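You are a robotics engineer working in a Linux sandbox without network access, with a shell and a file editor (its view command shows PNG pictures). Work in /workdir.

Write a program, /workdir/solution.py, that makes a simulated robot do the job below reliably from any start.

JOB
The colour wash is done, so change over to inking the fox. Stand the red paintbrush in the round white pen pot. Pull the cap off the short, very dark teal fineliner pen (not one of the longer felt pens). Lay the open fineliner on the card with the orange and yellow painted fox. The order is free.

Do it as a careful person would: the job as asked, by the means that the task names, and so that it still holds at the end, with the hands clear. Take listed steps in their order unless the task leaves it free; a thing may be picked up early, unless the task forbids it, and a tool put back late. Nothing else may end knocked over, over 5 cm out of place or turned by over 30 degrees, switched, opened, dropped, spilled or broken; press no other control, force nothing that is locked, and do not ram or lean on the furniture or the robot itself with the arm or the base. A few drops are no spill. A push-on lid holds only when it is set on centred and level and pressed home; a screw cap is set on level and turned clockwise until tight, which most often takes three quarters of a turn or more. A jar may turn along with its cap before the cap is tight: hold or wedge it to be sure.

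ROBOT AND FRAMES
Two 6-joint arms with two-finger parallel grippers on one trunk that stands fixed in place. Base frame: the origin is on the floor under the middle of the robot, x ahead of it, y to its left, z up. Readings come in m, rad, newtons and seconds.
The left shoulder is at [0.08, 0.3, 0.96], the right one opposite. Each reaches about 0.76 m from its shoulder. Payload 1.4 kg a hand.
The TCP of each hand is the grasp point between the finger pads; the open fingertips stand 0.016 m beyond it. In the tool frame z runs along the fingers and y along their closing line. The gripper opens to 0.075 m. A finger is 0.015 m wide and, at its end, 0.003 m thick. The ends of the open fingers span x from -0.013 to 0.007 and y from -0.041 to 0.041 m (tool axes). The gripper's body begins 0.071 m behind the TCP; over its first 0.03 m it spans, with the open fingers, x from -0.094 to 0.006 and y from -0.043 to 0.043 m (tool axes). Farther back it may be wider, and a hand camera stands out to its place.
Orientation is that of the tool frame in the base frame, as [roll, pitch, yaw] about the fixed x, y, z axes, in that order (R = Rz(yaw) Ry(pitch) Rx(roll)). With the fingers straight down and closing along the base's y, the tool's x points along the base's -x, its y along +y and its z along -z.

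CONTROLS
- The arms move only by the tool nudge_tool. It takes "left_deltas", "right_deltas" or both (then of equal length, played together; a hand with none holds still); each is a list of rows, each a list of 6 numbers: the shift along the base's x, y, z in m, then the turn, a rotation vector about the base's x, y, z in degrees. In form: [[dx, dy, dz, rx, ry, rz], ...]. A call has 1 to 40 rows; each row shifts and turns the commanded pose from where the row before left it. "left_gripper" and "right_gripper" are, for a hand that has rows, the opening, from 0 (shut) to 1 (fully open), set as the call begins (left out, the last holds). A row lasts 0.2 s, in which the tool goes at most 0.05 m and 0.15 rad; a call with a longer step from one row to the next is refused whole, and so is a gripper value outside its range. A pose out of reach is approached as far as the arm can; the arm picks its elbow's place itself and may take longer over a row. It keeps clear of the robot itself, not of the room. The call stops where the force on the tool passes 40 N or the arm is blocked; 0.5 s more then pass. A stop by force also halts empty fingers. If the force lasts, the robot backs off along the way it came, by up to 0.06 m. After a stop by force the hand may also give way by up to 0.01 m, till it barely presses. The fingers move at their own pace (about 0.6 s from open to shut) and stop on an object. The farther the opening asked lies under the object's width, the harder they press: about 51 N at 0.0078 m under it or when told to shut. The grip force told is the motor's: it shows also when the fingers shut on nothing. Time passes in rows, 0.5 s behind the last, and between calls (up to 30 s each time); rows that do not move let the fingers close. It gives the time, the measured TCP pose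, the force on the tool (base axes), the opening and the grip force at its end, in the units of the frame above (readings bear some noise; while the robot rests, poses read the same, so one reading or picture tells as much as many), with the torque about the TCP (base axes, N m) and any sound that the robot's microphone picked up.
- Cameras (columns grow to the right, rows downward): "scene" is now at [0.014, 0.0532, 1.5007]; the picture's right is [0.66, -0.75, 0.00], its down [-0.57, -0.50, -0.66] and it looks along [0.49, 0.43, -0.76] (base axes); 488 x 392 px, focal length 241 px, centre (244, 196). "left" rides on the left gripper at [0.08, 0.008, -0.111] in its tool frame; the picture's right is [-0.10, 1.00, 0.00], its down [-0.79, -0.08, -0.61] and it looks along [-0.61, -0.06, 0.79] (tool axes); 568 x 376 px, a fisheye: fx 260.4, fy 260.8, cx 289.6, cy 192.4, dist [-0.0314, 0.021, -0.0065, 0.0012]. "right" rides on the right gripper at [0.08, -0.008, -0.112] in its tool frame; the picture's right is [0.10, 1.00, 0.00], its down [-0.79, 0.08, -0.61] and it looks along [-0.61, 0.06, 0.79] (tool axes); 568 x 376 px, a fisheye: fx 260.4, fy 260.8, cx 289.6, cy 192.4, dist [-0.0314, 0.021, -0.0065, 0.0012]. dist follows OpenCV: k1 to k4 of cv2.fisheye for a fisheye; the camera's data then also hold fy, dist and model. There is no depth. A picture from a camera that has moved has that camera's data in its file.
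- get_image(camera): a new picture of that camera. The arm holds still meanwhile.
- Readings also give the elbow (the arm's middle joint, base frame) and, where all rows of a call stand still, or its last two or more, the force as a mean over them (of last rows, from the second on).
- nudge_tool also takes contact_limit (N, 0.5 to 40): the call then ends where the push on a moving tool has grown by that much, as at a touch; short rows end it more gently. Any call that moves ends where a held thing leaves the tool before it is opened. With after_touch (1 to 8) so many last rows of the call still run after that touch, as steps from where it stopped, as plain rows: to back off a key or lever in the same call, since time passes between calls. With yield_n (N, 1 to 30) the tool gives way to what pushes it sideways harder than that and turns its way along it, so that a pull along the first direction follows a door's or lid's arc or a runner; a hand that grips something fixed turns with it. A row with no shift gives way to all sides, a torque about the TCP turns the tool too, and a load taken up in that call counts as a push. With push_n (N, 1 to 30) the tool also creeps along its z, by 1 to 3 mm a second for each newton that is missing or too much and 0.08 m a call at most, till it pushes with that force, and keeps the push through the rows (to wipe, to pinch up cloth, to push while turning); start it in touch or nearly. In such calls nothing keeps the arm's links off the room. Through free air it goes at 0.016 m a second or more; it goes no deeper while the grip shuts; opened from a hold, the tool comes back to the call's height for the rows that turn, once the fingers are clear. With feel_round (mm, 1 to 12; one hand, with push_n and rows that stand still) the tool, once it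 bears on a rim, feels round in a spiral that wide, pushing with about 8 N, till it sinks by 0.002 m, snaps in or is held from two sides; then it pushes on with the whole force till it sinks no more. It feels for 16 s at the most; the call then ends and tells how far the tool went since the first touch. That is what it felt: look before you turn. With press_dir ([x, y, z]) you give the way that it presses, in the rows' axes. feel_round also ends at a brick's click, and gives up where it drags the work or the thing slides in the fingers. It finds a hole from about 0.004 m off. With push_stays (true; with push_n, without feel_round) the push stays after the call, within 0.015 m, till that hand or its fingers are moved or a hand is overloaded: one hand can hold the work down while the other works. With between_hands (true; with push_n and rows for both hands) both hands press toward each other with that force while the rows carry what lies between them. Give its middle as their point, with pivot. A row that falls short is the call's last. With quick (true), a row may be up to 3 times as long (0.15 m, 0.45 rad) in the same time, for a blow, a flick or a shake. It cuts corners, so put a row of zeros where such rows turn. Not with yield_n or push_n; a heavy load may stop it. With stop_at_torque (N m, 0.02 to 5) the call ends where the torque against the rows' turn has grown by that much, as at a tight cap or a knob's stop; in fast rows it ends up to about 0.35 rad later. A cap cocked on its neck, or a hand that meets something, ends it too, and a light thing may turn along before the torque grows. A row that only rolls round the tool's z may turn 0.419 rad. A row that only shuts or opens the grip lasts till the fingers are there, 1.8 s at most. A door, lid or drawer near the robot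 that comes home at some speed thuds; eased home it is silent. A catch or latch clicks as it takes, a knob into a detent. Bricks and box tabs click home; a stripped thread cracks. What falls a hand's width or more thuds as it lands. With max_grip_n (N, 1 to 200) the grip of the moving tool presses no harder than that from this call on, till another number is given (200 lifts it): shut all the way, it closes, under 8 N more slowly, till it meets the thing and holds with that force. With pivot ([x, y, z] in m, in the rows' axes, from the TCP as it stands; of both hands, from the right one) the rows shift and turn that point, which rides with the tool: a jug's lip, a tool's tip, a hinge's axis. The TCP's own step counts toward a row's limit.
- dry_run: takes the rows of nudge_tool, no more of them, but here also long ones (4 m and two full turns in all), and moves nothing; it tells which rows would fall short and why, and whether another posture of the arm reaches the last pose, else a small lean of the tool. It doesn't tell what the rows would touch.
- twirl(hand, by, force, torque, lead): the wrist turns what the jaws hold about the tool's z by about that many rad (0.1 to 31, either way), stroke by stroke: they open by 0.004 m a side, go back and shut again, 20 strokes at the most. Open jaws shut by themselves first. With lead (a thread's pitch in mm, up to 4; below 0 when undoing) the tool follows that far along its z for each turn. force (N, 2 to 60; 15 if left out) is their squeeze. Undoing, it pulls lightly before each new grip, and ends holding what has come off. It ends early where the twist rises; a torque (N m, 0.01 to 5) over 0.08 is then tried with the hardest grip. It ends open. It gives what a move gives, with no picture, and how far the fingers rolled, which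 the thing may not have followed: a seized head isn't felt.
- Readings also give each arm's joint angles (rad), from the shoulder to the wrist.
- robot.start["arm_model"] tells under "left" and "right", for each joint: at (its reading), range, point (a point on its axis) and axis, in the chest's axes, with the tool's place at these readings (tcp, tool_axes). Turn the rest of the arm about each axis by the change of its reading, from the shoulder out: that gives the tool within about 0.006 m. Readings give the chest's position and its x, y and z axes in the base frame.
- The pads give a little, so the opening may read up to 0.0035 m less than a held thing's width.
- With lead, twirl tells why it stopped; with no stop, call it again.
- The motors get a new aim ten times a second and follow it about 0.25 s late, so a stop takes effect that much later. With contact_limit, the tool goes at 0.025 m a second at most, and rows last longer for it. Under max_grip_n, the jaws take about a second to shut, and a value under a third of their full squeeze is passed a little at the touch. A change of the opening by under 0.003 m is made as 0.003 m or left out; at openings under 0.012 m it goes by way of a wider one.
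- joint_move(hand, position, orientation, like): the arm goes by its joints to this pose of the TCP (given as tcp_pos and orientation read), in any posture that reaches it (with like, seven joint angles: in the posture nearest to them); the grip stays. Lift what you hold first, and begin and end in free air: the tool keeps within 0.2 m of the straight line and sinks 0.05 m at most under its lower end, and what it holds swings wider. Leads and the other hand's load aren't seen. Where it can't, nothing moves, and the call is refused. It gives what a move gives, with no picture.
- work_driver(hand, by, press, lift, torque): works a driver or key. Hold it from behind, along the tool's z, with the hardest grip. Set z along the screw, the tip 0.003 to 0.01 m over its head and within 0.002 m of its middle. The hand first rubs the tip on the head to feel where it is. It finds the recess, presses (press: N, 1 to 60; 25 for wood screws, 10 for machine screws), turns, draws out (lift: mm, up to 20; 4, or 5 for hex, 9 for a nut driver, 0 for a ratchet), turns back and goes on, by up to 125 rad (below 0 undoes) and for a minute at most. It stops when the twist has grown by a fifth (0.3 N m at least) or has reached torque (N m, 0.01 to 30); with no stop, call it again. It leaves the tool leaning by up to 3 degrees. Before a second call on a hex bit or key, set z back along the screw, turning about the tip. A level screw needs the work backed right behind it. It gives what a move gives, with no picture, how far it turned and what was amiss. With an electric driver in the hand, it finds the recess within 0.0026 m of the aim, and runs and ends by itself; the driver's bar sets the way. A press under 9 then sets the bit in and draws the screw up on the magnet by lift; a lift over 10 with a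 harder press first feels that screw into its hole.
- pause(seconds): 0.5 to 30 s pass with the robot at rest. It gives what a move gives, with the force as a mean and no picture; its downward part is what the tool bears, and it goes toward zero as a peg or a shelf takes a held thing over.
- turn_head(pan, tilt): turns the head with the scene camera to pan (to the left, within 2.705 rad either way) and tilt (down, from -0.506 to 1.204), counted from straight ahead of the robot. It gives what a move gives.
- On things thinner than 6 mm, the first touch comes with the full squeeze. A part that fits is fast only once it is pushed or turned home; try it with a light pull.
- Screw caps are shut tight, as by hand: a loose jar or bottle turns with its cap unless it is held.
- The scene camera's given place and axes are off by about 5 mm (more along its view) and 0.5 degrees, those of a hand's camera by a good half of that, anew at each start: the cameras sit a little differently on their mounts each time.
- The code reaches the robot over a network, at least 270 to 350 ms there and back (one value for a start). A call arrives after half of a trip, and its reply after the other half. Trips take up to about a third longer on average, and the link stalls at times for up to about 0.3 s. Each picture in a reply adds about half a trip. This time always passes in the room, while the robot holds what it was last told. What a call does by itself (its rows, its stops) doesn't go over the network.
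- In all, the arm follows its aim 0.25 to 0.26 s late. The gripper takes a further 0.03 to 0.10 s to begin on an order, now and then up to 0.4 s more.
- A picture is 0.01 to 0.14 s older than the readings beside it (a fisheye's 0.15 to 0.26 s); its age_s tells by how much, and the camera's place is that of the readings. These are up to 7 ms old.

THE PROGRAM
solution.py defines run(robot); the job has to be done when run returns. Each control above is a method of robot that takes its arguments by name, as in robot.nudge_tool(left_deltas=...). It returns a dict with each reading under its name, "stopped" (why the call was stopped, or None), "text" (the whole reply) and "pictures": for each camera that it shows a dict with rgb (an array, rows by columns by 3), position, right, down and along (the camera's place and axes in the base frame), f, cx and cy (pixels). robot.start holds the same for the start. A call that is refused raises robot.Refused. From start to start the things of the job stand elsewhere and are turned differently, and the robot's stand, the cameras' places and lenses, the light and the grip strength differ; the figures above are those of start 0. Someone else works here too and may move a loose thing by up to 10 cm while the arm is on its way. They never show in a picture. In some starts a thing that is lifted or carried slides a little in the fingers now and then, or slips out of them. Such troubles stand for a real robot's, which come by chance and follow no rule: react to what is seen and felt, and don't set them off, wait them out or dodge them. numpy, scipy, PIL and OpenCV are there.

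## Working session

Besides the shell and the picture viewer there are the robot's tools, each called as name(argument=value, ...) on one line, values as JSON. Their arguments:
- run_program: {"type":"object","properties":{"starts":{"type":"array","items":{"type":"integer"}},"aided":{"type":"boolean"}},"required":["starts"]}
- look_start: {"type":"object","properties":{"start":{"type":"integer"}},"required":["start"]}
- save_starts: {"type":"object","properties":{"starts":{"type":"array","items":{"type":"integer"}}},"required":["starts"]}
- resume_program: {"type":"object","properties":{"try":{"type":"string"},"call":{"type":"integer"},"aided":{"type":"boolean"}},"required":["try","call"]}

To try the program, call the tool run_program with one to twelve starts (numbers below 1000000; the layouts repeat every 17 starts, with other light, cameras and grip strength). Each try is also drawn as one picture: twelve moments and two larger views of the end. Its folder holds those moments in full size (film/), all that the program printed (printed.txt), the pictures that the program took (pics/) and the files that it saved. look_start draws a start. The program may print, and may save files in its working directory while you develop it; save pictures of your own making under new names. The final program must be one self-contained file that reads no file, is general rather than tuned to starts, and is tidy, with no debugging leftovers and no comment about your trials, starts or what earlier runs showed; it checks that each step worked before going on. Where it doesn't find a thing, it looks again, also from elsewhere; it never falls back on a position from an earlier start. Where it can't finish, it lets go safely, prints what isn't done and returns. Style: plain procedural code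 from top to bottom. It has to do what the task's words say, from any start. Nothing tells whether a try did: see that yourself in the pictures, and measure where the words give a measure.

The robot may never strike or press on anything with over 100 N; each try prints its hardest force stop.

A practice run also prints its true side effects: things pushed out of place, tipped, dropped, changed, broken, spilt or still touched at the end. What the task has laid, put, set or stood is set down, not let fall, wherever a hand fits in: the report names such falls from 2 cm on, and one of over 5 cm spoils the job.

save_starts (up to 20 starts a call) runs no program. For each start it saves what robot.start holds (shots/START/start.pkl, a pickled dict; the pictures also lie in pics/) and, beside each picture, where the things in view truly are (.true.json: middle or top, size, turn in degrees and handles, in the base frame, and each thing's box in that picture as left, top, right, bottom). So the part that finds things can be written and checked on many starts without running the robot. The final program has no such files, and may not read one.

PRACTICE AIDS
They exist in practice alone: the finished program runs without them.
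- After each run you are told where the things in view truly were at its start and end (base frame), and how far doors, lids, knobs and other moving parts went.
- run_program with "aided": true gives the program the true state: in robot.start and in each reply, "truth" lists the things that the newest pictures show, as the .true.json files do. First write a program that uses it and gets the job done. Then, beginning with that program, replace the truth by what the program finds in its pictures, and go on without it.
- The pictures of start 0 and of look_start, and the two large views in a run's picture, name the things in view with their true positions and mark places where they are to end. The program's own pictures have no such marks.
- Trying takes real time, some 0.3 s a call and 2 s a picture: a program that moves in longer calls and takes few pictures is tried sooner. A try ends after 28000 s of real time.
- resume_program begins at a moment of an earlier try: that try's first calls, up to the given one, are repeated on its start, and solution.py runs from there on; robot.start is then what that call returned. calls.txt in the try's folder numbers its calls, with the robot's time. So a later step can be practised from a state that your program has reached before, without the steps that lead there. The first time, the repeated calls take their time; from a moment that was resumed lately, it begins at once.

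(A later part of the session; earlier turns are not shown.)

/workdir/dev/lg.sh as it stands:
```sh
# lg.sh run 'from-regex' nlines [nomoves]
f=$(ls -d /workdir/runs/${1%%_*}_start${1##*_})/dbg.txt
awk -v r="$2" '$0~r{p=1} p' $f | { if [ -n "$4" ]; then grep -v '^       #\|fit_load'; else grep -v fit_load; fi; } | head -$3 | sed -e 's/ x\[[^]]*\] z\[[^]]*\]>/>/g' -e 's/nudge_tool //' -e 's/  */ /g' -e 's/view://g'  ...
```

```bash
cd /workdir && grep -n "PRINT\|plan_pick" runs/009_start14/dbg.txt | cut -c1-170; grep -B4 -A1 "#138" runs/009_start1/dbg.txt | cut -c1-170;  grep "spot.*open pen" runs/009_start1/dbg.txt | sed -n '11,22p' | cut -c1-170; grep -h "out of reach" runs/009_*/dbg.txt | sed 's/.*TEXT//' | cut -c1-400
```

```text
23:  plan_pick  pen plan_on_card -> (left, <[-0.07   0.    -0.011] x[1. 0. 0.] z[0. 0. 1.]>)  
137:  plan_pick  open pen plan_on_card -> (left, <[-0.0527  0.     -0.0108] x[0.98 0.   0.21] z[-0.21  0.    0.98]>)  [1.0s]
153:PRINT Trying again: the fingers did not close on the open pen.
178:  plan_pick  open pen plan_on_card -> (left, <[-0.0527  0.     -0.0108] x[0.98 0.   0.21] z[-0.21  0.    0.98]>)  
194:PRINT Trying again: the fingers did not close on the open pen.
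219:  plan_pick  open pen plan_on_card -> (left, <[-0.0527  0.     -0.0108] x[0.98 0.   0.21] z[-0.21  0.    0.98]>)  
235:PRINT Trying again: the fingers did not close on the open pen.
260:  plan_pick  open pen plan_on_card -> (left, <[-0.0558 -0.     -0.0108] x[-0.98 -0.    0.21] z[0.21 0.   0.98]>)  
268:PRINT Trying again: the open pen lies elsewhere now.
295:  plan_pick  open pen plan_on_card -> (left, <[-0.0527  0.0044 -0.0098] x[ 0.98 -0.08  0.19] z[-0.21 -0.4   0.89]>)  
312:PRINT Trying again: the fingers did not close on the open pen.
337:  plan_pick  open pen plan_on_card -> (left, <[-0.0573  0.     -0.0108] x[ 0.98  0.   -0.21] z[0.21 0.   0.98]>)  [1.0s]
353:PRINT Trying again: the fingers did not close on the open pen.
377:  plan_pick  open pen plan_on_card -> (left, <[-0.0573  0.     -0.0108] x[ 0.98  0.   -0.21] z[0.21 0.   0.98]>)  
385:PRINT Trying again: the open pen lies elsewhere now.
400:  plan_pick  brush plan_in_pot -> (right, <[-0.118   0.0015 -0.0109] x[1. 0. 0.] z[ 0.   -0.14  0.99]>)  
456:PRINT False True
 end_thickness view:left -> 0.013  
 PICK_UP  open pen plan_on_card
       #137 t311 nudge_tool l n9 d[-175 -111   53] p[0.1718 0.4642 0.9716] F[2. 2. 2.] w35.5  ('TEXT', ['the left forearm leant on something, up to 16 N', 'stops so far: 
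  plan_pick  open pen plan_on_card -> (left, <[-0.0535  0.     -0.011 ] x[-1. -0.  0.] z[0. 0. 1.]>)  
       #138 t315 nudge_tool l n13 d[192 143 -66] p[0.3488 0.5959 0.9554] F[3. 4. 1.] w35.5 g36 STOPPED stopped in row 13 (left hand): the arm was blocked; the commanded p
PRINT Trying again: the arm was stopped: stopped in row 13 (left hand): the arm was blocked; the commanded pose is now the measured one.
 spot  (view:left) open pen [0.6514 0.2176 0.76  ] -> True [0.6868 0.2253] h-117 scores [0.7] true [0.679, 0.209] yaw -28.0 
 spot  (view:left) open pen [0.652  0.2174 0.76  ] -> True [0.6866 0.2244] h-117 scores [0.71] true [0.679, 0.209] yaw -28.0 
 spot  (view:left) open pen [0.6521 0.2175 0.76  ] -> True [0.6873 0.2232] h-118 scores [0.72] true [0.679, 0.209] yaw -28.0 
  spot  (view:left) open pen [0.3653 0.6051 0.7647] -> True [0.365  0.6012] h135 scores [0.31] true [0.679, 0.209] yaw -28.0 
 spot  (view:left) open pen [0.6512 0.2174 0.76  ] -> True [0.6865 0.2244] h-117 scores [0.73] true [0.679, 0.209] yaw -28.0 
  spot  (view:left) open pen [0.3224 0.3066 0.7647] -> False [0.6865 0.2244] h-117 scores [0.0] true [0.679, 0.209] yaw -28.0 
  spot  (view:left) open pen [0.6865 0.2244 0.7647] -> True [0.6852 0.2226] h-117 scores [0.79] true [0.679, 0.209] yaw -28.0 
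  spot  (view:left) open pen -> True [0.6868 0.224 ] h-118 scores [0.52] true [0.679, 0.209] yaw -28.0 
  spot  (view:left) open pen -> True [0.6845 0.221 ] h-118 scores [0.34] true [0.679, 0.209] yaw -28.0 
 spot  (view:left) open pen [0.6717 0.2208 0.76  ] -> True [0.6462 0.2175] h-3 scores [0.69] true [0.638, 0.209] yaw -93.0 
', ["left hand out of reach, approached as far as the arm can: row 14 (row 14: the arm would meet the robot's body; short by 0.004 m and 0.035 rad)"])
', ["right hand out of reach, approached as far as the arm can: row 4 (row 4: the arm would meet the robot's body; short by 0.009 m and 0.0 rad)"])
', ["right hand out of reach, approached as far as the arm can: row 1 (row 1: the arm would meet the robot's body; short by 0.006 m and 0.0 rad)"])
', ["right hand out of reach, approached as far as the arm can: row 2 (row 2: the arm would meet the robot's body; short by 0.004 m and 0.0 rad)"])
', ['right hand out of reach, approached as far as the arm can: row 4 (row 4: the arm would meet the other arm; short by 0.01 m and 0.0 rad)'])
```

```bash
cd /workdir && sh dev/lg.sh 009_14 ' t42[0-9] ' 32 | cut -c1-150
```

```text
 #174 t420 l n24 d[-385 255 101] p[0.171 0.4752 1.0218] F[2. 0. 2.] w36.0 
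 plan_pick open pen plan_on_card -> (left, <[-0.0527 0.0044 -0.0098]>) 
 #175 t427 l n27 d[ 463 -272 -112] p[0.6287 0.2006 0.9118] F[-8. 1. -1.] w36.0 g36 
 look left -> #176 sure off[-1.3 3.9 -0.1] at <[0.6274 0.2045 0.9117]> 
 look scene -> #177 
 spot (left, scene) pot -> True [ 0.4033 -0.0744] h0 scores [0.0, 0.98] true [0.404, -0.077] yaw -35.0 
 #178 t430 l n6 d[ 4 1 -97] p[0.6379 0.2001 0.8217] F[0. 1. 1.] w36.0 
 #179 t432 l n2 d[-5 1 -7] p[0.6329 0.2011 0.8142] F[0. 0. 1.] w36.0 
 look left -> #180 sure off[-1.2 4.1 0.8] at <[0.6317 0.2052 0.815 ]> 
 spot (left) open pen -> True [0.6348 0.2057] h-107 scores [1.12] true [0.635, 0.199] yaw 163.0 
 #181 t435 l n6 d[ -1 1 -28] p[0.6311 0.2019 0.7841] F[ 1. -1. 1.] w36.0 
 look left -> #182 sure off[-1.1 3.3 0.9] at <[0.63 0.2052 0.785 ]> 
 spot (left) open pen -> True [0.6353 0.2064] h-107 scores [1.08] true [0.635, 0.199] yaw 163.0 
 #183 t437 l n1 d[ 1 2 -1] p[0.6307 0.2033 0.7825] F[-4. -0. 2.] w36.0 
 #184 t439 l n4 d[0 0 0] p[0.632 0.203 0.7822] F[ 1. -0. 2.] w18.0 g18 
 #185 t440 l n2 d[ 0 1 -12] p[0.6374 0.2029 0.7789] F[-8. 1. 3.] w18.0 
 #186 t442 l n4 d[0 0 0] p[0.6368 0.2024 0.7758] F[0. 0. 1.] w0.0 g0 
 #187 t444 l n4 d[0 0 0] p[0.6493 0.1994 0.7828] F[ 1. -2. 2.] w35.7 g36 
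PRINT Trying again: the fingers did not close on the open pen.
CHECK_PEN 
 FIND card
 #188 t447 l n10 d[ 0 0 133] p[0.6281 0.203 0.8835] F[ 6. -1. -1.] w36.0 
 #189 t449 l n4 d[21 -4 32] p[0.6491 0.1999 0.9179] F[-3. 1. -2.] w36.0 
 #190 t455 l n27 d[-479 271 97] p[0.1728 0.4755 1.0257] F[2. 1. 2.] w36.0 
 look scene -> #191 
 spot (scene) card [0.599 0.2161 0.76 ] -> True [0.599 0.2161] h43 scores [0.91] true [0.6, 0.214] yaw -47.0 
 #192 t462 l n23 d[ 366 -253 -97] p[0.537 0.2181 0.9312] F[-7. 1. -2.] w36.0 g36 
 look left -> #193 sure off[-2.5 1.7 0.9] at <[0.5345 0.2198 0.9321]> 
 spot (left) open pen [0.599 0.2161 0.76 ] -> True [0.7115 0.1899] h-98 scores [0.88] true [0.712, 0.184] yaw 172.0 
DO_FINELINER 
 FIND card
 #194 t468 l n23 d[-367 253 84] p[0.1715 0.4735 1.0119] F[1. 2. 2.] w36.0 
```

```bash
cd /workdir && wc -l dev/src/*.py && cat dev/src/a_geom.py dev/src/b_vision.py
```

```text
  195 dev/src/a_geom.py
  299 dev/src/b_vision.py
  163 dev/src/c_motion.py
  102 dev/src/d_find.py
  235 dev/src/e_skills.py
  131 dev/src/f_run.py
 1125 total
"""Uncap the fineliner, lay it on the fox card and stand the red paintbrush in the pen pot.

Poses are 4 x 4 matrices, or stacks of them. The scene camera's top view of the desk is the
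common frame: each hand picture is matched to it, which tells where that hand truly is.
A rod (pen, cap, brush) has its origin at its lead end (cap, nib, end of the handle), with x
pointing out of that end and, as it lies, z down.
"""
from functools import cache

import cv2
import numpy as np
from scipy.optimize import least_squares
from scipy.spatial.transform import Rotation

# The desk and the things on it, in m. A rod's profile: distances from its lead end, radii there.
DESK = 0.76
POT_RADIUS, POT_HEIGHT, POT_FLOOR = 0.04, 0.098, 0.005
CARD_HALF = np.array([0.074, 0.0525])
PROFILE = {
    "pen": ([0, 0.023, 0.024, 0.09, 0.1165], [0.005, 0.005, 0.0045, 0.0043, 0.0033]),
    "open pen": ([0, 0.005, 0.013, 0.014, 0.08, 0.107], [0.001, 0.0025, 0.0025, 0.0045, 0.0043, 0.0033]),
    "brush": ([0, 0.06, 0.1, 0.12, 0.135], [0.0022, 0.004, 0.0045, 0.0043, 0.0032]),
}
LENGTH = {"pen": 0.1165, "open pen": 0.107, "cap": 0.023, "brush": 0.184}
GRIP_AT = {"pen": 0.07, "open pen": 0.055, "brush": 0.118}
ROD_RADIUS = 0.0047
LIKE_ENOUGH = {"pen": 0.3, "open pen": 0.3, "brush": 0.45, "pot": 0.55, "card": 0.45}
CAP_THICKNESS, NIB_THICKNESS = 0.0083, 0.0062
TRAVEL_HEIGHT = DESK + POT_HEIGHT + 0.03

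# The robot. Joints: shoulder yaw and pitch, elbow, wrist pitch, yaw and roll.
SIDE = {"left": 1, "right": -1}
OTHER = {"left": "right", "right": "left"}
JOINT_LOW = np.array([-2.0, -1.2, 0.5, -1.536, -1.3, -2.059])
JOINT_HIGH = np.array([2.0, 2.059, 2.9, 1.536, 1.3, 2.059])
WRIST = np.array([-0.044, 0, -0.1663])
PARKED = np.array([1.0, -0.4, 2.0, 1.2, 0, 0])
FULL_OPENING, PICK_OPENING, RELEASE_OPENING, EMPTY_OPENING = 0.075, 0.036, 0.018, 0.003
PINCH = 0.011
MOUNT = {"left": ([0.08, 0.0078, -0.1118], [-0.4964, -0.5477, 1.6019]),
         "right": ([0.08, -0.0078, -0.1118], [-0.5337, -0.4844, 1.4158])}
FINGER_OUTLINE = np.array([[-45.8, 2, -30], [-6, -0.2, 15], [5.4, 0, 15.2], [5.4, 2.7, 15.2],
                           [5.8, 7.3, -12.1], [5.9, 23.9, -52], [6, 24, -70], [-80, 0, -65]]) / 1000

# The top view of the desk.
CELL = 0.002
MAP = np.stack(np.meshgrid(np.arange(0.1, 0.96, CELL), np.arange(-0.66, 0.8, CELL), [DESK],
                           indexing="ij"), -1)[:, :, 0]


# ---------------------------------------------------------------- geometry

def turn(axis, angle):
    i, j = {"x": (1, 2), "y": (2, 0), "z": (0, 1)}[axis]
    pose = np.tile(np.eye(4), np.shape(angle) + (1, 1))
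    pose[..., i, i] = pose[..., j, j] = np.cos(angle)
    pose[..., j, i], pose[..., i, j] = np.sin(angle), -np.sin(angle)
    return pose


def shift(x=0, y=0, z=0):
    offset = np.stack(np.broadcast_arrays(x, y, z), -1)
    pose = np.tile(np.eye(4), offset.shape[:-1] + (1, 1))
    pose[..., :3, 3] = offset
    return pose


def make_pose(position, rotation_vector):
    pose = shift(*position)
    pose[:3, :3] = Rotation.from_rotvec(rotation_vector).as_matrix()
    return pose


def place(pose):
    return pose[..., :3, 3]


def transform(pose, points):
    return points @ np.swapaxes(pose[..., :3, :3], -1, -2) + place(pose)[..., None, :]


def norm(vectors):
    return np.linalg.norm(vectors, axis=-1)


def turn_between(start, end):
    return Rotation.from_matrix(end[..., :3, :3] @ np.swapaxes(start[..., :3, :3], -1, -2)).as_rotvec()


def straight(start, end, count):
    way, spin = place(end) - place(start), turn_between(start, end)
    return np.array([make_pose(place(start) + way * s, spin * s) @ shift(*-place(start)) @ start
                     for s in np.linspace(0, 1, count + 1)])


def combinations(*values):
    return [grid.ravel() for grid in np.meshgrid(*values, indexing="ij")]


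def lying(name, x, y, heading):
    """The pose of a thing on the desk with its middle at x, y."""
    if name not in LENGTH:
        return shift(x, y, DESK) @ turn("z", heading)
    return shift(x, y, DESK + ROD_RADIUS) @ turn("z", heading) @ turn("x", np.pi) @ shift(LENGTH[name] / 2)


def middle(name, pose):
    return place(pose @ shift(-LENGTH.get(name, 0) / 2))


def heading_of(pose):
    return np.arctan2(pose[..., 1, 0], pose[..., 0, 0])


def end_for_end(name, pose):
    return pose @ shift(-LENGTH[name]) @ turn("z", np.pi)


def maximise(score, start, spans, steps=7, rounds=5):
    """Coarse-to-fine grid search; score takes one array per parameter."""
    best, spans = np.array(start, float), np.array(spans, float)
    for _ in range(rounds):
        trials = combinations(*[b + np.linspace(-s, s, steps if s else 1) for b, s in zip(best, spans)])
        scores = score(*trials)
        best = np.array([values[scores.argmax()] for values in trials])
        spans *= max(3 / steps, 0.3)
    return best, scores.max()


# ---------------------------------------------------------------- the arms

def links(hand, joints):
    """The frames of shoulder, elbow, wrist and tool."""
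    q = np.moveaxis(joints, -1, 0)
    shoulder = shift(0.06, 0.3 * SIDE[hand], 0.96) @ turn("z", q[0]) @ shift(0.02) @ turn("y", q[1])
    elbow = shoulder @ shift(z=0.264) @ turn("y", q[2] - np.pi / 2)
    wrist = elbow @ shift(0.245, 0, 0.06) @ turn("y", q[3])
    tip = wrist @ shift(0.074) @ turn("z", q[4]) @ turn("x", q[5]) @ turn("y", np.pi / 2) @ shift(*-WRIST)
    return shoulder, elbow, wrist, tip


def read_pose(job, hand):
    reading = job["reading"]
    return make_pose(reading[hand + "_tcp_pos"], Rotation.from_euler("xyz", reading[hand + "_orientation"]).as_rotvec())


def tool(job, hand):
    """Where the tool truly is: its reading with the correction from the last hand picture."""
    return job["offset"][hand] @ read_pose(job, hand) @ job["twist"][hand]


def tool_at(job, hand, joints):
    return job["offset"][hand] @ links(hand, joints)[3] @ job["twist"][hand]


def solve(job, hand, pose):
    """The joints for true tool poses, and their distance from the limits (below 0: out of reach)."""
    pose = np.linalg.inv(job["offset"][hand]) @ pose @ job["twist"][hand].T
    x, y, z = np.moveaxis(place(pose @ shift(*WRIST)) - [0.06, 0.3 * SIDE[hand], 0.96], -1, 0)
    yaw = np.arctan2(y, x)
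    rest = turn("z", -yaw) @ pose @ turn("y", -np.pi / 2)
    pitch = np.arctan2(-rest[..., 2, 0], rest[..., 0, 0])
    out, up = np.hypot(x, y) - 0.02 - 0.074 * np.cos(pitch), z + 0.074 * np.sin(pitch)
    upper, fore = 0.264, np.hypot(0.245, 0.06)
    bend = np.arccos(np.clip((out ** 2 + up ** 2 - upper ** 2 - fore ** 2) / (2 * upper * fore), -1, 1))
    shoulder = np.arctan2(out, up) - np.arctan2(fore * np.sin(bend), upper + fore * np.cos(bend))
    elbow = bend + np.arctan2(0.06, 0.245)
    joints = np.stack([yaw, shoulder, elbow, pitch - shoulder - elbow + np.pi / 2,
                       np.arcsin(np.clip(rest[..., 1, 0], -1, 1)), np.arctan2(-rest[..., 1, 2], rest[..., 1, 1])], -1)
    return joints, np.minimum(joints - JOINT_LOW, JOINT_HIGH - joints).min(-1)


def opening(job, hand):
    return job["reading"][hand + "_grip_width"]


def balls(job, hand, pose, width=None):
    """Centres and radii of balls that cover hand and arm at these tool poses."""
    half = (opening(job, hand) if width is None else width) / 2
    finger = [(2, 0, 11, 5), (0, 2, -6, 6), (-13, 2, -6, 6), (-2, 6, -28, 9), (-20, 6, -28, 9), (-38, 6, -28, 9),
              (-5, 12, -55, 13), (-30, 12, -55, 13), (-55, 12, -55, 13), (-80, 12, -60, 13)]
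    parts = [(x, side * (y + 1000 * half), z, r) for x, y, z, r in finger for side in (-1, 1)]
    parts += [(x, y, -80, 15) for x in (-6, -31, -57, -82) for y in (-31, 0, 31)]
    parts += [(-44, 0, z, 33) for z in (-110, -140, -170, -200)]
    parts += [(x, 0, -119, 13) for x in (0, 20, 40, 60)] + [(86, 7 * SIDE[hand], -119, 19)]
    parts = np.array(parts) / 1000
    shoulder, elbow, wrist, _ = [job["offset"][hand] @ f for f in links(hand, solve(job, hand, pose)[0])]
    centres = [transform(pose, parts[:, :3]),
               transform(wrist, np.array([[0.07, 0, 0.065], [0.03, 0, 0.065], [0, 0, 0]])),
               transform(elbow, np.array([[x, 0, 0.06] for x in (0.2, 0.16, 0.12, 0.07)] + [[0, 0, 0.01]])),
               transform(shoulder, np.array([[0, 0, z] for z in (0.2, 0.15, 0.1, 0.05, -0.01)]))]
    radii = [0.042, 0.042, 0.048, 0.04, 0.04, 0.04, 0.052, 0.062, 0.052, 0.042, 0.042, 0.045, 0.058]
    return np.concatenate(centres, -2), np.r_[parts[:, 3], radii]


# ---------------------------------------------------------------- pictures

def pixels(view, local):
    """Columns and rows of points given in the camera's own frame."""
    x, y, z = np.moveaxis(local.astype(np.float32), -1, 0)
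    if view.get("model") == "fisheye":
        radius = np.hypot(x, y) + 1e-9
        angle = np.minimum(np.arctan2(radius, z), 1.7)
        scale = angle * np.polyval(np.float32([*view["dist"][::-1], 1]), angle ** 2) / radius
    else:
        scale = 1 / np.maximum(z, 1e-3)
    return np.stack([view["cx"] + view["f"] * scale * x, view["cy"] + view.get("fy", view["f"]) * scale * y], -1)


def project(view, points):
    return pixels(view, (points - place(view["pose"])) @ view["pose"][:3, :3])


def sample(image, spots):
    flat = np.clip(spots, -9, 9999).astype(np.float32).reshape(-1, spots.shape[-2], 2)
    return cv2.remap(image, flat, None, cv2.INTER_LINEAR).reshape(spots.shape[:-1] + image.shape[2:])


def blur(image, sigma):
    return cv2.GaussianBlur(image.astype(np.float32), (0, 0), sigma)


def finger_outline(side, width):
    return (FINGER_OUTLINE + [0, width / 2, 0]) * [1, side, 1]


def fit_mount(hand, pictures, width):
    """The camera's pose on the tool, from where the edges of the dark fingers lie in its pictures."""
    nominal = make_pose(*MOUNT[hand])
    points, ahead = [], []
    for side in (-1, 1):
        corners = transform(np.linalg.inv(nominal), finger_outline(side, width))
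        for i, first, last, count in ((0, 0, 0.9, 12), (2, 0.35, 0.65, 4), (3, 0.1, 0.85, 10), (4, 0.15, 0.9, 12)):
            for s in np.linspace(first, last, count):
                points.append(corners[i] + (corners[i + 1] - corners[i]) * s)
                ahead.append(corners[i] + (corners[i + 1] - corners[i]) * (s + 0.05 * side))
    points = np.array(points)
    along = pixels(pictures[0], np.array(ahead)) - pixels(pictures[0], points)
    outward = 1.5 * along[:, ::-1] * [1, -1] / norm(along)[:, None]
    grey = blur(np.mean([picture["rgb"].mean(2) for picture in pictures], 0), 0.8)

    def contrast(*offset):
        spots = pixels(pictures[0], points - np.stack(offset, -1)[:, None])
        outside, inside = sample(grey, spots + outward), sample(grey, spots - outward)
        return ((outside - inside) / (outside + inside + 60)).mean(1)

    return nominal @ shift(*maximise(contrast, [0, 0, 0], [0.01, 0.01, 0.016], steps=21, rounds=3)[0])


def unhidden(job, view):
    """1 where the picture is not taken up by the robot or the edge of the lens."""
    free = np.pad(np.ones(np.subtract(view["rgb"].shape[:2], 4), np.uint8), 2)
    for hand in SIDE:
        if hand == view["camera"]:
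            body = np.stack(combinations([-0.094, 0.007], np.linspace(-0.047, 0.047, 7), [-0.062, -0.09, -0.13]), -1)
            for part in (finger_outline(-1, opening(job, hand)), finger_outline(1, opening(job, hand)), body):
                outline = pixels(view, transform(np.linalg.inv(job["mount"][hand]), part))
                cv2.fillConvexPoly(free, cv2.convexHull(np.rint(outline).astype(np.int32)), 0)
            rows, columns = np.indices(free.shape)
            free[np.hypot(columns - view["cx"], rows - view["cy"]) > 1.07 * view["f"]] = 0
            continue
        centres, radii = balls(job, hand, tool(job, hand))
        shell = np.stack(combinations(*[[-1, -0.4, 0.4, 1]] * 3), -1)
        for centre, radius in zip(centres, radii):
            if (centre - place(view["pose"])) @ view["pose"][:3, 2] > radius:
                outline = project(view, centre + radius * shell / norm(shell)[:, None])
                cv2.fillConvexPoly(free, cv2.convexHull(np.clip(outline, -3000, 3000).astype(np.int32)), 0)
    return free.astype(np.float32)


def add_layers(job, view):
    """Adds maps of how teal, red, orange, colourful and bright each pixel is against the grey desk."""
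    free = view["free"] = unhidden(job, view)
    rgb = blur(view["rgb"], 0.5)
    spots = project(view, MAP[::8, ::8])
    shown = sample(blur(rgb, 2), spots)[sample(free, spots) > 0.99]
    greys = shown[(shown[:, 0] < 1.25 * shown[:, 2]) & (shown.mean(1) > 25)]
    r, g, b = np.moveaxis(rgb / (np.median(greys, 0) if len(greys) > 50 else np.median(rgb) + 1), -1, 0)
    low, high = np.minimum(np.minimum(r, g), b), np.maximum(np.maximum(r, g), b)
    view["teal"] = free * np.clip((np.minimum(g, b) - r) / (g + 0.15) / 0.28, -0.1, 1)
    view["red"] = free * np.clip((r - g - np.abs(g - b)) / (r + 0.3) / 0.6, 0, 1)
    view["orange"] = free * np.clip((r - b) / (r + 0.3) / 0.3 - 0.4, 0, 1) * (r > 1.2)
    view["colour"] = free * np.clip((high - low) / (high + 0.3) / 0.3 - 0.6, 0, 1)
    view["bright"] = free * np.clip(np.log(high + 0.01) / 0.6, -0.3, 1.3)


def top_view(view):
    """The fine grain of the desk as this picture shows it from above, and where that is usable."""
    spots = project(view, MAP)
    footprint = norm(MAP - place(view["pose"])) ** 2 / (place(view["pose"])[2] - DESK) / view["f"]
    usable = (sample(view["free"], spots) > 0.99) & (footprint < (0.012 if view["camera"] == "scene" else 0.006))
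    grey = np.log(sample(blur(view["rgb"].mean(2), 0.5), spots) + 10) * usable
    fine, coarse = [blur(grey, sigma) / (blur(usable, sigma) + 1e-4) for sigma in (1, 4)]
    return (fine - coarse) * usable, usable


def match_patches(job, view, half, reach):
    """Pairs of desk points: where this picture puts a patch of grain, and where the top view has it."""
    grain, usable = top_view(view)
    whole = cv2.blur((usable & job["mapped"]).astype(np.float32), (2 * half, 2 * half)) > 0.85
    pairs = []
    for i, j in zip(*combinations(*[range(half, size - half, half) for size in grain.shape])):
        if not whole[i, j]:
            continue
        top, left = max(i - half - reach, 0), max(j - half - reach, 0)
        fit = cv2.matchTemplate(job["grain"][top:i + half + reach, left:j + half + reach],
                                grain[i - half:i + half, j - half:j + half], cv2.TM_CCOEFF_NORMED)
        a, b = np.unravel_index(fit.argmax(), fit.shape)
        if fit[a, b] > 0.45 and 0 < a < fit.shape[0] - 1 and 0 < b < fit.shape[1] - 1:
            da, db = [0.5 * (p - n) / (p + n - 2 * c - 1e-9) for p, c, n in (fit[a - 1:a + 2, b], fit[a, b - 1:b + 2])]
            moved = np.array([top + a + da + half - i, left + b + db + half - j, 0])
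            pairs.append((MAP[i, j], MAP[i, j] + CELL * moved))
    return np.reshape(pairs, (-1, 2, 3))


def register(job, view):
    """The camera's true pose from the desk's grain, or None if too little of it matches."""
    trial = dict(view)
    for half, reach in ((16, 18), (13, 5), (12, 3)):
        pairs = match_patches(job, trial, half, reach)
        if len(pairs) < 12:
            return None
        eye = place(trial["pose"])

        def misses(change):
            rays, origin = Rotation.from_rotvec(change[3:]).apply(pairs[:, 0] - eye), eye + change[:3]
            hits = origin + rays * (DESK - origin[2]) / rays[:, 2:]
            return np.r_[(hits - pairs[:, 1])[:, :2].ravel() / CELL, 10 * change[:3], 2 * change[3:]]

        change = least_squares(misses, np.zeros(6), loss="soft_l1").x
        change = least_squares(misses, change, loss="cauchy", f_scale=0.4).x
        trial["pose"] = make_pose(eye + change[:3], change[3:]) @ shift(*-eye) @ trial["pose"]
    agreeing = norm(misses(change)[:-6].reshape(-1, 2)) < 0.7
    plausible = norm(place(trial["pose"] - view["pose"])) < 0.05 and norm(turn_between(view["pose"], trial["pose"])) < 0.2
    return trial["pose"] if plausible and agreeing.sum() >= 20 and agreeing.mean() > 0.5 else None


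def make_view(job, camera, picture):
    view = dict(picture, camera=camera)
    if camera in SIDE:
        view["pose"] = tool(job, camera) @ job["mount"][camera]
    else:
        axes = np.column_stack([picture["right"], picture["down"], picture["along"]])
        view["pose"] = make_pose(picture["position"], Rotation.from_matrix(axes).as_rotvec())
    add_layers(job, view)
    return view


def look(job, camera):
    """Takes a picture. A hand's picture also corrects where that hand is thought to be."""
    view = make_view(job, camera, job["robot"].get_image(camera=camera)["pictures"][camera])
    pose = register(job, view) if camera in SIDE else None
    view["sure"] = camera == "scene" or pose is not None
    if pose is not None:
        view["pose"] = pose
        true, read = pose @ np.linalg.inv(job["mount"][camera]), read_pose(job, camera)
        job["offset"][camera] = shift(*place(true - read))
        job["twist"][camera] = np.linalg.inv(job["offset"][camera] @ read) @ true
    return view


def map_desk(job, view):
    """Keeps the top view, and how far each spot of bare desk lies from an edge or a thing."""
    job["grain"], job["mapped"] = top_view(view)
    spots = project(view, MAP)
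    r, _, b = np.moveaxis(sample(blur(view["rgb"], 2), spots) + 1, -1, 0)
    rough = blur(np.abs(job["grain"]), 5)
    grainy = job["mapped"] & (rough > 0.35 * np.percentile(rough[job["mapped"]], 75))
    warmth = np.log(r / b)
    bare = grainy & (warmth < np.percentile(warmth[grainy], 25) + 0.2) & (sample(view["colour"], spots) < 0.5)
    job["room"] = cv2.distanceTransform(np.pad(blur(bare, 1.5) > 0.5, 1).astype(np.uint8), cv2.DIST_L2, 5)[1:-1, 1:-1] * CELL


def room_at(job, points):
    cells = (np.atleast_2d(points)[..., 1::-1] - MAP[0, 0, 1::-1]) / CELL
    return sample(job["room"], cells)


# ---------------------------------------------------------------- finding things

@cache
def template(name):
    """What a thing looks like: a layer, a weight, and points at which that layer is higher than at their partners."""
    def points(x, y, z=0):
        return np.stack(np.broadcast_arrays(x, y, z), -1).reshape(-1, 3).astype(np.float32)

    def ring(radius, z):
        angle = np.linspace(0, 2 * np.pi, 24, endpoint=False)[:, None]
        return points(np.cos(angle) * radius, np.sin(angle) * radius, z)

    def frame(*margins):
        s = np.linspace(-0.9, 0.9, 6)[:, None]
        return np.concatenate([np.r_[points(s, sides), points(sides, s)] * points(*(CARD_HALF + m)) for m in margins])

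    sides = np.array([-1, 1])
    if name == "pot":
        rim = POT_HEIGHT - 0.002
        return [("bright", 1.2, ring([0.0385, 0.0385], rim), ring([0.032, 0.045], rim)),
                ("bright", 0.5, ring([0.018, 0.034], POT_FLOOR), ring([0.048, 0.054], POT_FLOOR)),
                ("colour", -1, ring(0.025, POT_FLOOR), None)]
    if name == "card":
        fox = points(*combinations(np.linspace(-0.04, 0.04, 8), np.linspace(-0.025, 0.025, 6)))
        return [("bright", 1, frame(-0.003, -0.01), frame(0.003, 0.01)), ("orange", 8, fox, None)]
    layer, length = "red" if name == "brush" else "teal", PROFILE[name][0][-1]
    s, tips = np.linspace(0.002, length - 0.002, 20)[:, None], np.array([0.0015, 0.004, 0.009])
    radius = np.interp(s, *PROFILE[name])
    return [(layer, 0.5, points(-s, (radius - 0.001) * sides), points(-s, (radius + 0.0012) * sides)),
            (layer, 0.5, points(-s, 0.001 * sides), points(-s, 0.012 * sides)),
            (layer, 0.15, points(-tips, 0), points(tips, 0)),
            (layer, 0.15, points(tips - length, 0), points(-tips - length, 0)),
            (layer, -0.3, points(np.array([0.015, 0.025, -length - 0.015, -length - 0.025]), 0), None),
            ("colour", -0.8, points(-s[::2], np.array([-0.03, -0.018, 0.018, 0.03])), None)]


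def likeness(views, name, poses):
    """How well the pictures agree with the thing being at each of these poses; about 1 at best."""
    total = 0
    for view in views:
        facing = poses
        if name in LENGTH:
            sight = np.einsum("...i,...ij->...j", place(poses) - place(view["pose"]), poses[..., :3, :3])
            facing = poses @ turn("x", np.arctan2(-sight[..., 1], sight[..., 2]))
        local = (np.linalg.inv(view["pose"]) @ facing).astype(np.float32)
        terms = []
        for layer, weight, points, partners in template(name):
            spots = pixels(view, transform(local, points))
            values, shown = sample(view[layer], spots), sample(view["free"], spots)
            if partners is not None:
                spots = pixels(view, transform(local, partners))
                values, shown = values - sample(view[layer], spots), shown * sample(view["free"], spots)
            terms.append(weight * (values * shown).mean(-1) / np.maximum(shown.mean(-1), 0.5))
        total = total + (terms[0] * np.minimum(terms[1], 1) if name == "card" else sum(terms))
    return total / len(views)


def refine_lying(views, name, pose):
    start = [*middle(name, pose)[:2], heading_of(pose)]
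    frame = lying("card", *start)

    def moved(along, across, spin):
        return frame @ lying(name, along, across, spin) - shift(z=DESK + 0 * along) + np.eye(4)

    spans = {"pot": [0.008, 0.008, 0], "card": [0.024, 0.024, 0.2]}.get(name, [0.024, 0.005, 0.09])
    best, score = maximise(lambda *change: likeness(views, name, moved(*change)), [0, 0, 0], spans)
    return score, moved(*best)


def candidates(view, name, near=None, within=0.16):
    """Places on the desk that look like the thing in this picture, as (score, pose), best first."""
    spots = project(view, MAP + [0, 0, 0.004])
    if name == "pot":
        angle = np.linspace(0, 2 * np.pi, 120)
        kernel = np.zeros((51, 51), np.float32)
        for radius, weight in ((0.0385, 1), (0.032, -0.5), (0.045, -0.5)):
            np.add.at(kernel, tuple(np.rint(25 + radius / CELL * f(angle)).astype(int) for f in (np.cos, np.sin)), weight)
        hint = cv2.filter2D(sample(view["bright"], project(view, MAP + [0, 0, POT_HEIGHT])), -1, kernel)
    elif name == "card":
        hint = blur(sample(view["orange"], spots), 10) * blur(sample(view["bright"] - view["colour"], spots), 15)
    else:
        layer = sample(view["red" if name == "brush" else "teal"], spots)
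        hint = (blur(layer, 2) - blur(layer, 6)) * (1 - blur(sample(view["colour"], spots), 12))
    if near is not None:
        hint[norm(MAP[..., :2] - near[:2]) > within] = 0
    peaks = (hint == cv2.dilate(hint, np.ones((7, 7)))) & (hint > 0)
    seeds = MAP[peaks][np.argsort(-hint[peaks])[:60 if name in LENGTH and near is None else 12]]
    headings = [0] if name == "pot" else np.radians(np.arange(0, 180, 6))
    slides = [-0.045, -0.015, 0.015, 0.045] if name in LENGTH else [0]
    heading, slide = combinations(headings, slides)
    rough = []
    for x, y, _ in seeds:
        poses = lying(name, x + slide * np.cos(heading), y + slide * np.sin(heading), heading)
        scores = likeness([view], name, poses)
        rough.append((scores.max(), poses[scores.argmax()]))
    found = []
    for _, pose in sorted(rough, key=lambda item: -item[0])[:10]:
        found.append(refine_lying([view], name, pose))
        if name in LENGTH:
            found.append(refine_lying([view], name, found[-1][1] @ shift(-PROFILE[name][0][-1]) @ turn("z", np.pi)))
    distinct = []
    for score, pose in sorted(found, key=lambda item: -item[0]):
        if all(norm(middle(name, pose) - middle(name, kept)) > 0.06 for _, kept in distinct):
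            distinct.append((score, pose))
    return distinct




def end_thickness(view, pen):
    """How thick the pen looks just behind its lead end: the cap is thickest, the nib thinnest."""
    sight = (place(pen) - place(view["pose"])) @ pen[:3, :3]
    facing = pen @ turn("x", np.arctan2(-sight[1], sight[2]))
    grid = np.stack(combinations(-np.linspace(0.003, 0.011, 10), np.linspace(-0.01, 0.01, 101), [0]), -1)
    across = sample(view["teal"], project(view, transform(facing, grid))).reshape(10, -1).mean(0)
    return 0.0002 * np.sum(across > across.min() + max(0.4 * np.ptp(across), 0.2))
```

```bash
cd /workdir && cat dev/src/c_motion.py dev/src/d_find.py
```

```text
# ---------------------------------------------------------------- room to move

def body(job, hand, poses, width=None, load=None):
    """The balls of an arm together with those of its load, which is a name and a pose in the tool."""
    centres, radii = balls(job, hand, poses, width)
    if load is None:
        return centres, radii
    rod = transform(poses @ load[1], np.linspace([0, 0, 0], [-LENGTH[load[0]], 0, 0], 9))
    return np.concatenate([rod, centres], -2), np.r_[[ROD_RADIUS] * 9, radii]


def gap_between(first, second):
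    distances = norm(first[0][..., :, None, :] - second[0][..., None, :, :])
    return (distances - first[1][:, None] - second[1]).min((-1, -2))


def gap_to_other_arm(job, hand, centres, radii):
    other = OTHER[hand]
    gaps = np.full(centres.shape[:-2], np.inf)
    for centre, radius in zip(*body(job, other, tool(job, other), load=job["held"][other])):
        gaps = np.minimum(gaps, (norm(centres - centre) - radii).min(-1) - radius)
    return gaps


def gap_to_room(job, centres, radii):
    """The least distance to the desk, the pot and the robot's stand. Fingertips and load may touch the desk."""
    centres, radii = centres[..., :-2, :], radii[:-2]
    gaps = [centres[..., 2] - DESK + 0.04 * (radii < 0.01),
            norm(np.maximum(np.abs(centres - [0, 0, 0.45]) - [0.155, 0.42, 0.445], 0)),
            norm(centres[..., :2] - [-0.04, 0]) - 0.04]
    if "pot" in job["things"]:
        radius, height = (0.085, LENGTH["brush"]) if job["potted"] else (POT_RADIUS, POT_HEIGHT)
        aside = norm(centres[..., :2] - place(job["things"]["pot"])[:2]) - radius
        gaps.append(np.hypot(np.maximum(aside, 0), np.maximum(centres[..., 2] - DESK - height, 0)))
    return (np.min(gaps, 0) - radii).min(-1)


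def lowest(centres, radii):
    return (centres[..., :-2, 2] - radii[:-2]).min(-1)


def raised(job, hand, poses, load=None):
    """The poses straight above these at which hand and load would pass over the pot."""
    return shift(z=np.maximum(TRAVEL_HEIGHT - lowest(*body(job, hand, poses, load=load)), 0)) @ poses


def resting(poses, width):
    """These poses, lifted just so far that no fingertip is under the desk."""
    tips = np.stack(combinations([-0.001, 0.007], [-width / 2 - 0.002, width / 2 + 0.002], [0.016]), -1)
    return shift(z=np.maximum(DESK - transform(poses, tips)[..., 2].min(-1), 0)) @ poses


def tightness(margin, wanted):
    """A cost that is 0 from the wanted margin on, and infinite where none is left."""
    return np.where(margin > 0, np.maximum(wanted / np.maximum(margin, 1e-9) - 1, 0), np.inf)


def strain(job, hand, poses):
    joints, margin = solve(job, hand, poses)
    return 0.5 * tightness(margin, 0.3) + 0.2 * joints[..., 4] ** 2 + 0.05 * joints[..., 5] ** 2


def cheapest(job, hand, poses, dislike, width, load=None, room=0.025):
    """Cost and index of the pose that is best reached from above; the cost is infinite if none is."""
    costs = dislike + strain(job, hand, poses)
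    best = np.argsort(costs)[:400]
    arm = body(job, hand, poses[best], width, load)
    gaps = np.minimum(gap_to_room(job, *arm), gap_to_other_arm(job, hand, *arm) / 2)
    costs = costs[best] + tightness(gaps, room) + strain(job, hand, raised(job, hand, poses[best], load))
    return costs.min(), best[costs.argmin()]


# ---------------------------------------------------------------- moving

def unload(job, hand):
    """Notes that the load is out of the hand, and most likely lies under it."""
    name, grip = job["held"][hand]
    rod = tool(job, hand) @ grip
    job["held"][hand] = None
    job["things"][name] = lying(name, *middle(name, rod)[:2], heading_of(rod))


def nudge(job, paths, width=None, still=0, may_stop=False):
    """Runs hands along equally long paths of poses. Fails if a load leaves the fingers or the way is blocked."""
    rows = {hand: np.c_[np.diff(place(path), axis=0), np.degrees(turn_between(path[:-1], path[1:]))].tolist()
            + [[0] * 6] * still for hand, path in paths.items()}
    grips = {hand + "_gripper": width / FULL_OPENING for hand in paths if width is not None}
    for first in range(0, max(map(len, rows.values())), 40):
        deltas = {hand + "_deltas": rows[hand][first:first + 40] for hand in rows}
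        job["reading"] = job["robot"].nudge_tool(**deltas, **grips)
        for hand, load in job["held"].items():
            if load and opening(job, hand) < EMPTY_OPENING:
                unload(job, hand)
                raise RuntimeError(f"the {load[0]} has left the fingers")
        if job["reading"]["stopped"] and not may_stop:
            raise RuntimeError(f"the arm was stopped: {job['reading']['stopped']}")


def set_grip(job, hand, width):
    nudge(job, {hand: np.array([np.eye(4)] * 2)}, width, still=3)


def glide(job, hand, goal, step=0.02, **options):
    start = tool(job, hand)
    count = max(norm(place(goal - start)) / step, norm(turn_between(start, goal)) / 0.08)
    nudge(job, {hand: straight(start, goal, int(count) + 1)}, **options)


def settle(job, hand, goal, tolerance=0.003, step=0.02):
    """Glides to the goal and makes up for what friction and sag leave over."""
    for _ in range(6):
        now = tool(job, hand)
        if norm(place(goal - now)) < tolerance and norm(turn_between(now, goal)) < 0.06:
            break
        glide(job, hand, goal, step, still=1)


def rise(job, hand):
    """Lifts a low hand straight up, tilting it as far as its reach demands."""
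    now, load = tool(job, hand), job["held"][hand]
    if lowest(*body(job, hand, now, load=load)) > TRAVEL_HEIGHT - 0.015:
        return
    outward = shift(*place(now)) @ turn("z", solve(job, hand, now)[0][0])
    tilts = np.radians(np.arange(-40, 41, 5))
    poses = raised(job, hand, outward @ turn("y", tilts) @ np.linalg.inv(outward) @ now, load)
    costs = np.abs(tilts) + 10 * np.maximum(0.03 - solve(job, hand, poses)[1], 0)
    settle(job, hand, shift(z=0.005) @ poses[costs.argmin()], 0.018, step=0.015)


def travel(job, hand, goal, width=None):
    """Swings the arm by its joints to a pose above the pot's height, on the bow that has most room."""
    rise(job, hand)
    load, (first, last) = job["held"][hand], solve(job, hand, np.array([tool(job, hand), goal]))[0]
    if np.abs(last - first).max() < 0.06 and width is None:
        return

    def path(bows, count):
        s = np.linspace(0, 1, count + 1)[:, None]
        joints = first + (last - first) * s + 4 * s * (1 - s) * bows[..., None, :]
        return tool_at(job, hand, np.clip(joints, np.minimum(JOINT_LOW, first), np.maximum(JOINT_HIGH, first)))

    bows = np.stack(combinations([-0.4, 0, 0.4], [-0.5, -0.25, -0.1, 0, 0.2], [-0.3, 0, 0.3], [-0.3, 0, 0.3], [0], [0]), -1)
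    trials = path(bows, 16)
    arm = body(job, hand, trials, width, load)
    gaps = np.minimum(gap_to_room(job, *arm), gap_to_other_arm(job, hand, *arm))
    lengths = norm(np.diff(place(trials), axis=1))
    costs = 20 * np.maximum(0.045 - gaps, 0) + 10 * np.maximum(TRAVEL_HEIGHT - 0.005 - lowest(*arm), 0)
    if load:
        costs += np.maximum(0.05 - room_at(job, place(trials)), 0)
    best = (costs.sum(1) + lengths.sum(1) + 0.2 * norm(bows)).argmin()
    if gaps[best].min() < min(gaps[best, 0], 0):
        raise RuntimeError("there is no free way for the arm")
    turns = norm(turn_between(trials[best, :-1], trials[best, 1:]))
    count = 16 * max(lengths[best].max() / 0.03, turns.max() / 0.12)
    nudge(job, {hand: path(bows[best], int(count) + 1)}, width, still=1)


def park(job, hand):
    """Folds an empty arm up at the robot's side, out of the way and out of the scene camera's view."""
    if job["held"][hand] is None:
        travel(job, hand, tool_at(job, hand, PARKED * [SIDE[hand], 1, 1, 1, 1, 1]))


# ---------------------------------------------------------------- looking for things

def spot(job, views, name, near=None):
    """Notes where a thing lies if these pictures show it near that point, or else at or near its last place."""
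    found = []
    if near is None:
        near = middle(name, job["things"][name])
        found = [refine_lying([view], name, job["things"][name]) for view in views]
    found += [(0.8 * score if found else score, pose) for view in views for score, pose in candidates(view, name, near)]
    score, pose = max(found, key=lambda item: item[0], default=(0, None))
    if score > LIKE_ENOUGH[name]:
        job["things"][name] = pose
    return score > LIKE_ENOUGH[name]


def plan_look(job, hand, point):
    """Cost and pose for pointing the fingers, and so the camera, at a point from a little way off."""
    bearing = np.arctan2(point[1] - 0.3 * SIDE[hand], point[0] - 0.06)
    swing, tilt, distance = combinations(np.radians([-40, -20, 0, 20, 40]), np.radians(np.arange(-10, 81, 10)),
                                         np.arange(0.15, 0.4, 0.03))
    poses = shift(*point) @ turn("z", bearing + swing) @ turn("y", np.pi - tilt) @ shift(z=-distance)
    dislike = 12 * distance + np.abs(tilt) + np.abs(swing) + tightness(lowest(*body(job, hand, poses)) - TRAVEL_HEIGHT, 0)
    cost, best = cheapest(job, hand, poses, dislike, PICK_OPENING)
    return cost, poses[best]


def look_at(job, point):
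    """A close picture of a point, taken by the empty hand that is best placed for it; in a list, or none."""
    plans = [(*plan_look(job, hand, point), hand) for hand in SIDE if job["held"][hand] is None]
    cost, pose, hand = min(plans, key=lambda plan: plan[0], default=(np.inf, None, None))
    if cost == np.inf:
        return []
    park(job, OTHER[hand])
    travel(job, hand, pose, PICK_OPENING)
    return [look(job, hand)]


def park_both(job):
    for hand in SIDE:
        park(job, hand)


def find(job, name):
    """Looks closely wherever the scene camera suggests the thing, then all over the desk. Gives the picture of it."""
    park_both(job)
    scene = look(job, "scene")
    guesses = [middle(name, pose) for score, pose in candidates(scene, name)[:3] if score > 0.1]
    if guesses and name not in LENGTH and spot(job, [scene], name, guesses[0]):
        return scene
    last_seen = [middle(name, job["things"][name])] if name in job["things"] else []
    everywhere = MAP[80:340:80, 50::90].reshape(-1, 3)
    for point in guesses[:1] + last_seen + guesses[1:] + list(everywhere[room_at(job, everywhere) > 0]):
        views = look_at(job, point)
        if spot(job, views, name, point):
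            return views[0]
    raise LookupError(f"the {name} is nowhere to be seen")


def find_pen(job):
    """Finds the fineliner, tells its ends apart and gives its name: "pen" or "open pen"."""
    name = "open pen" if job["uncapped"] else "pen"
    view = find(job, name)
    poses = job["things"][name], end_for_end(name, job["things"][name])
    thickness = [end_thickness(view, pose) for pose in poses]
    if job["pulled"] and min(thickness) < NIB_THICKNESS and max(thickness) < CAP_THICKNESS:
        name, job["uncapped"] = "open pen", True
    job["things"][name] = poses[np.argmin(thickness) if job["uncapped"] else np.argmax(thickness)]
    return name


def check_unmoved(job, views, name, by):
    """Looks at a thing again on the way to it, and fails if it is gone or has moved by more than that."""
    before = job["things"][name]
    if not spot(job, views, name):
        raise RuntimeError(f"the {name} is no longer where it was seen")
    if norm(place(job["things"][name] - before)) > by:
        raise RuntimeError(f"the {name} lies elsewhere now")


def fit_load(job, hand, views, name, grip, play=0.003):
    """Score and pose in the tool of a held rod, which may have slid or turned between the fingers."""
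    def slid(along, aside, depth, angle):
        return shift(0, aside, PINCH + depth) @ turn("y", angle) @ shift(z=-PINCH) @ grip @ shift(along)

    def score(along, aside, depth, angle):
        doubt = 40 * along ** 2 + 0.02 * (aside ** 2 + depth ** 2) / play ** 2 + 0.2 * angle ** 2
        return likeness(views, name, tool(job, hand) @ slid(along, aside, depth, angle)) - doubt

    best, _ = maximise(score, [0, 0, 0, 0], [0, play, play, 0.5], steps=15, rounds=1)
    best, _ = maximise(score, best, [0.03, 0, 0, 0.4], steps=31, rounds=1)
    best, value = maximise(score, best, [0.004, 0.002, 0.002, 0.03], steps=5, rounds=3)
    return value, slid(*best)


def measure_load(job, hand, views, play=0.003):
    name, grip = job["held"][hand]
    score, grip = fit_load(job, hand, views, name, grip, play)
    if score > 0.1:
        job["held"][hand] = name, grip
    return tool(job, hand) @ job["held"][hand][1]
```

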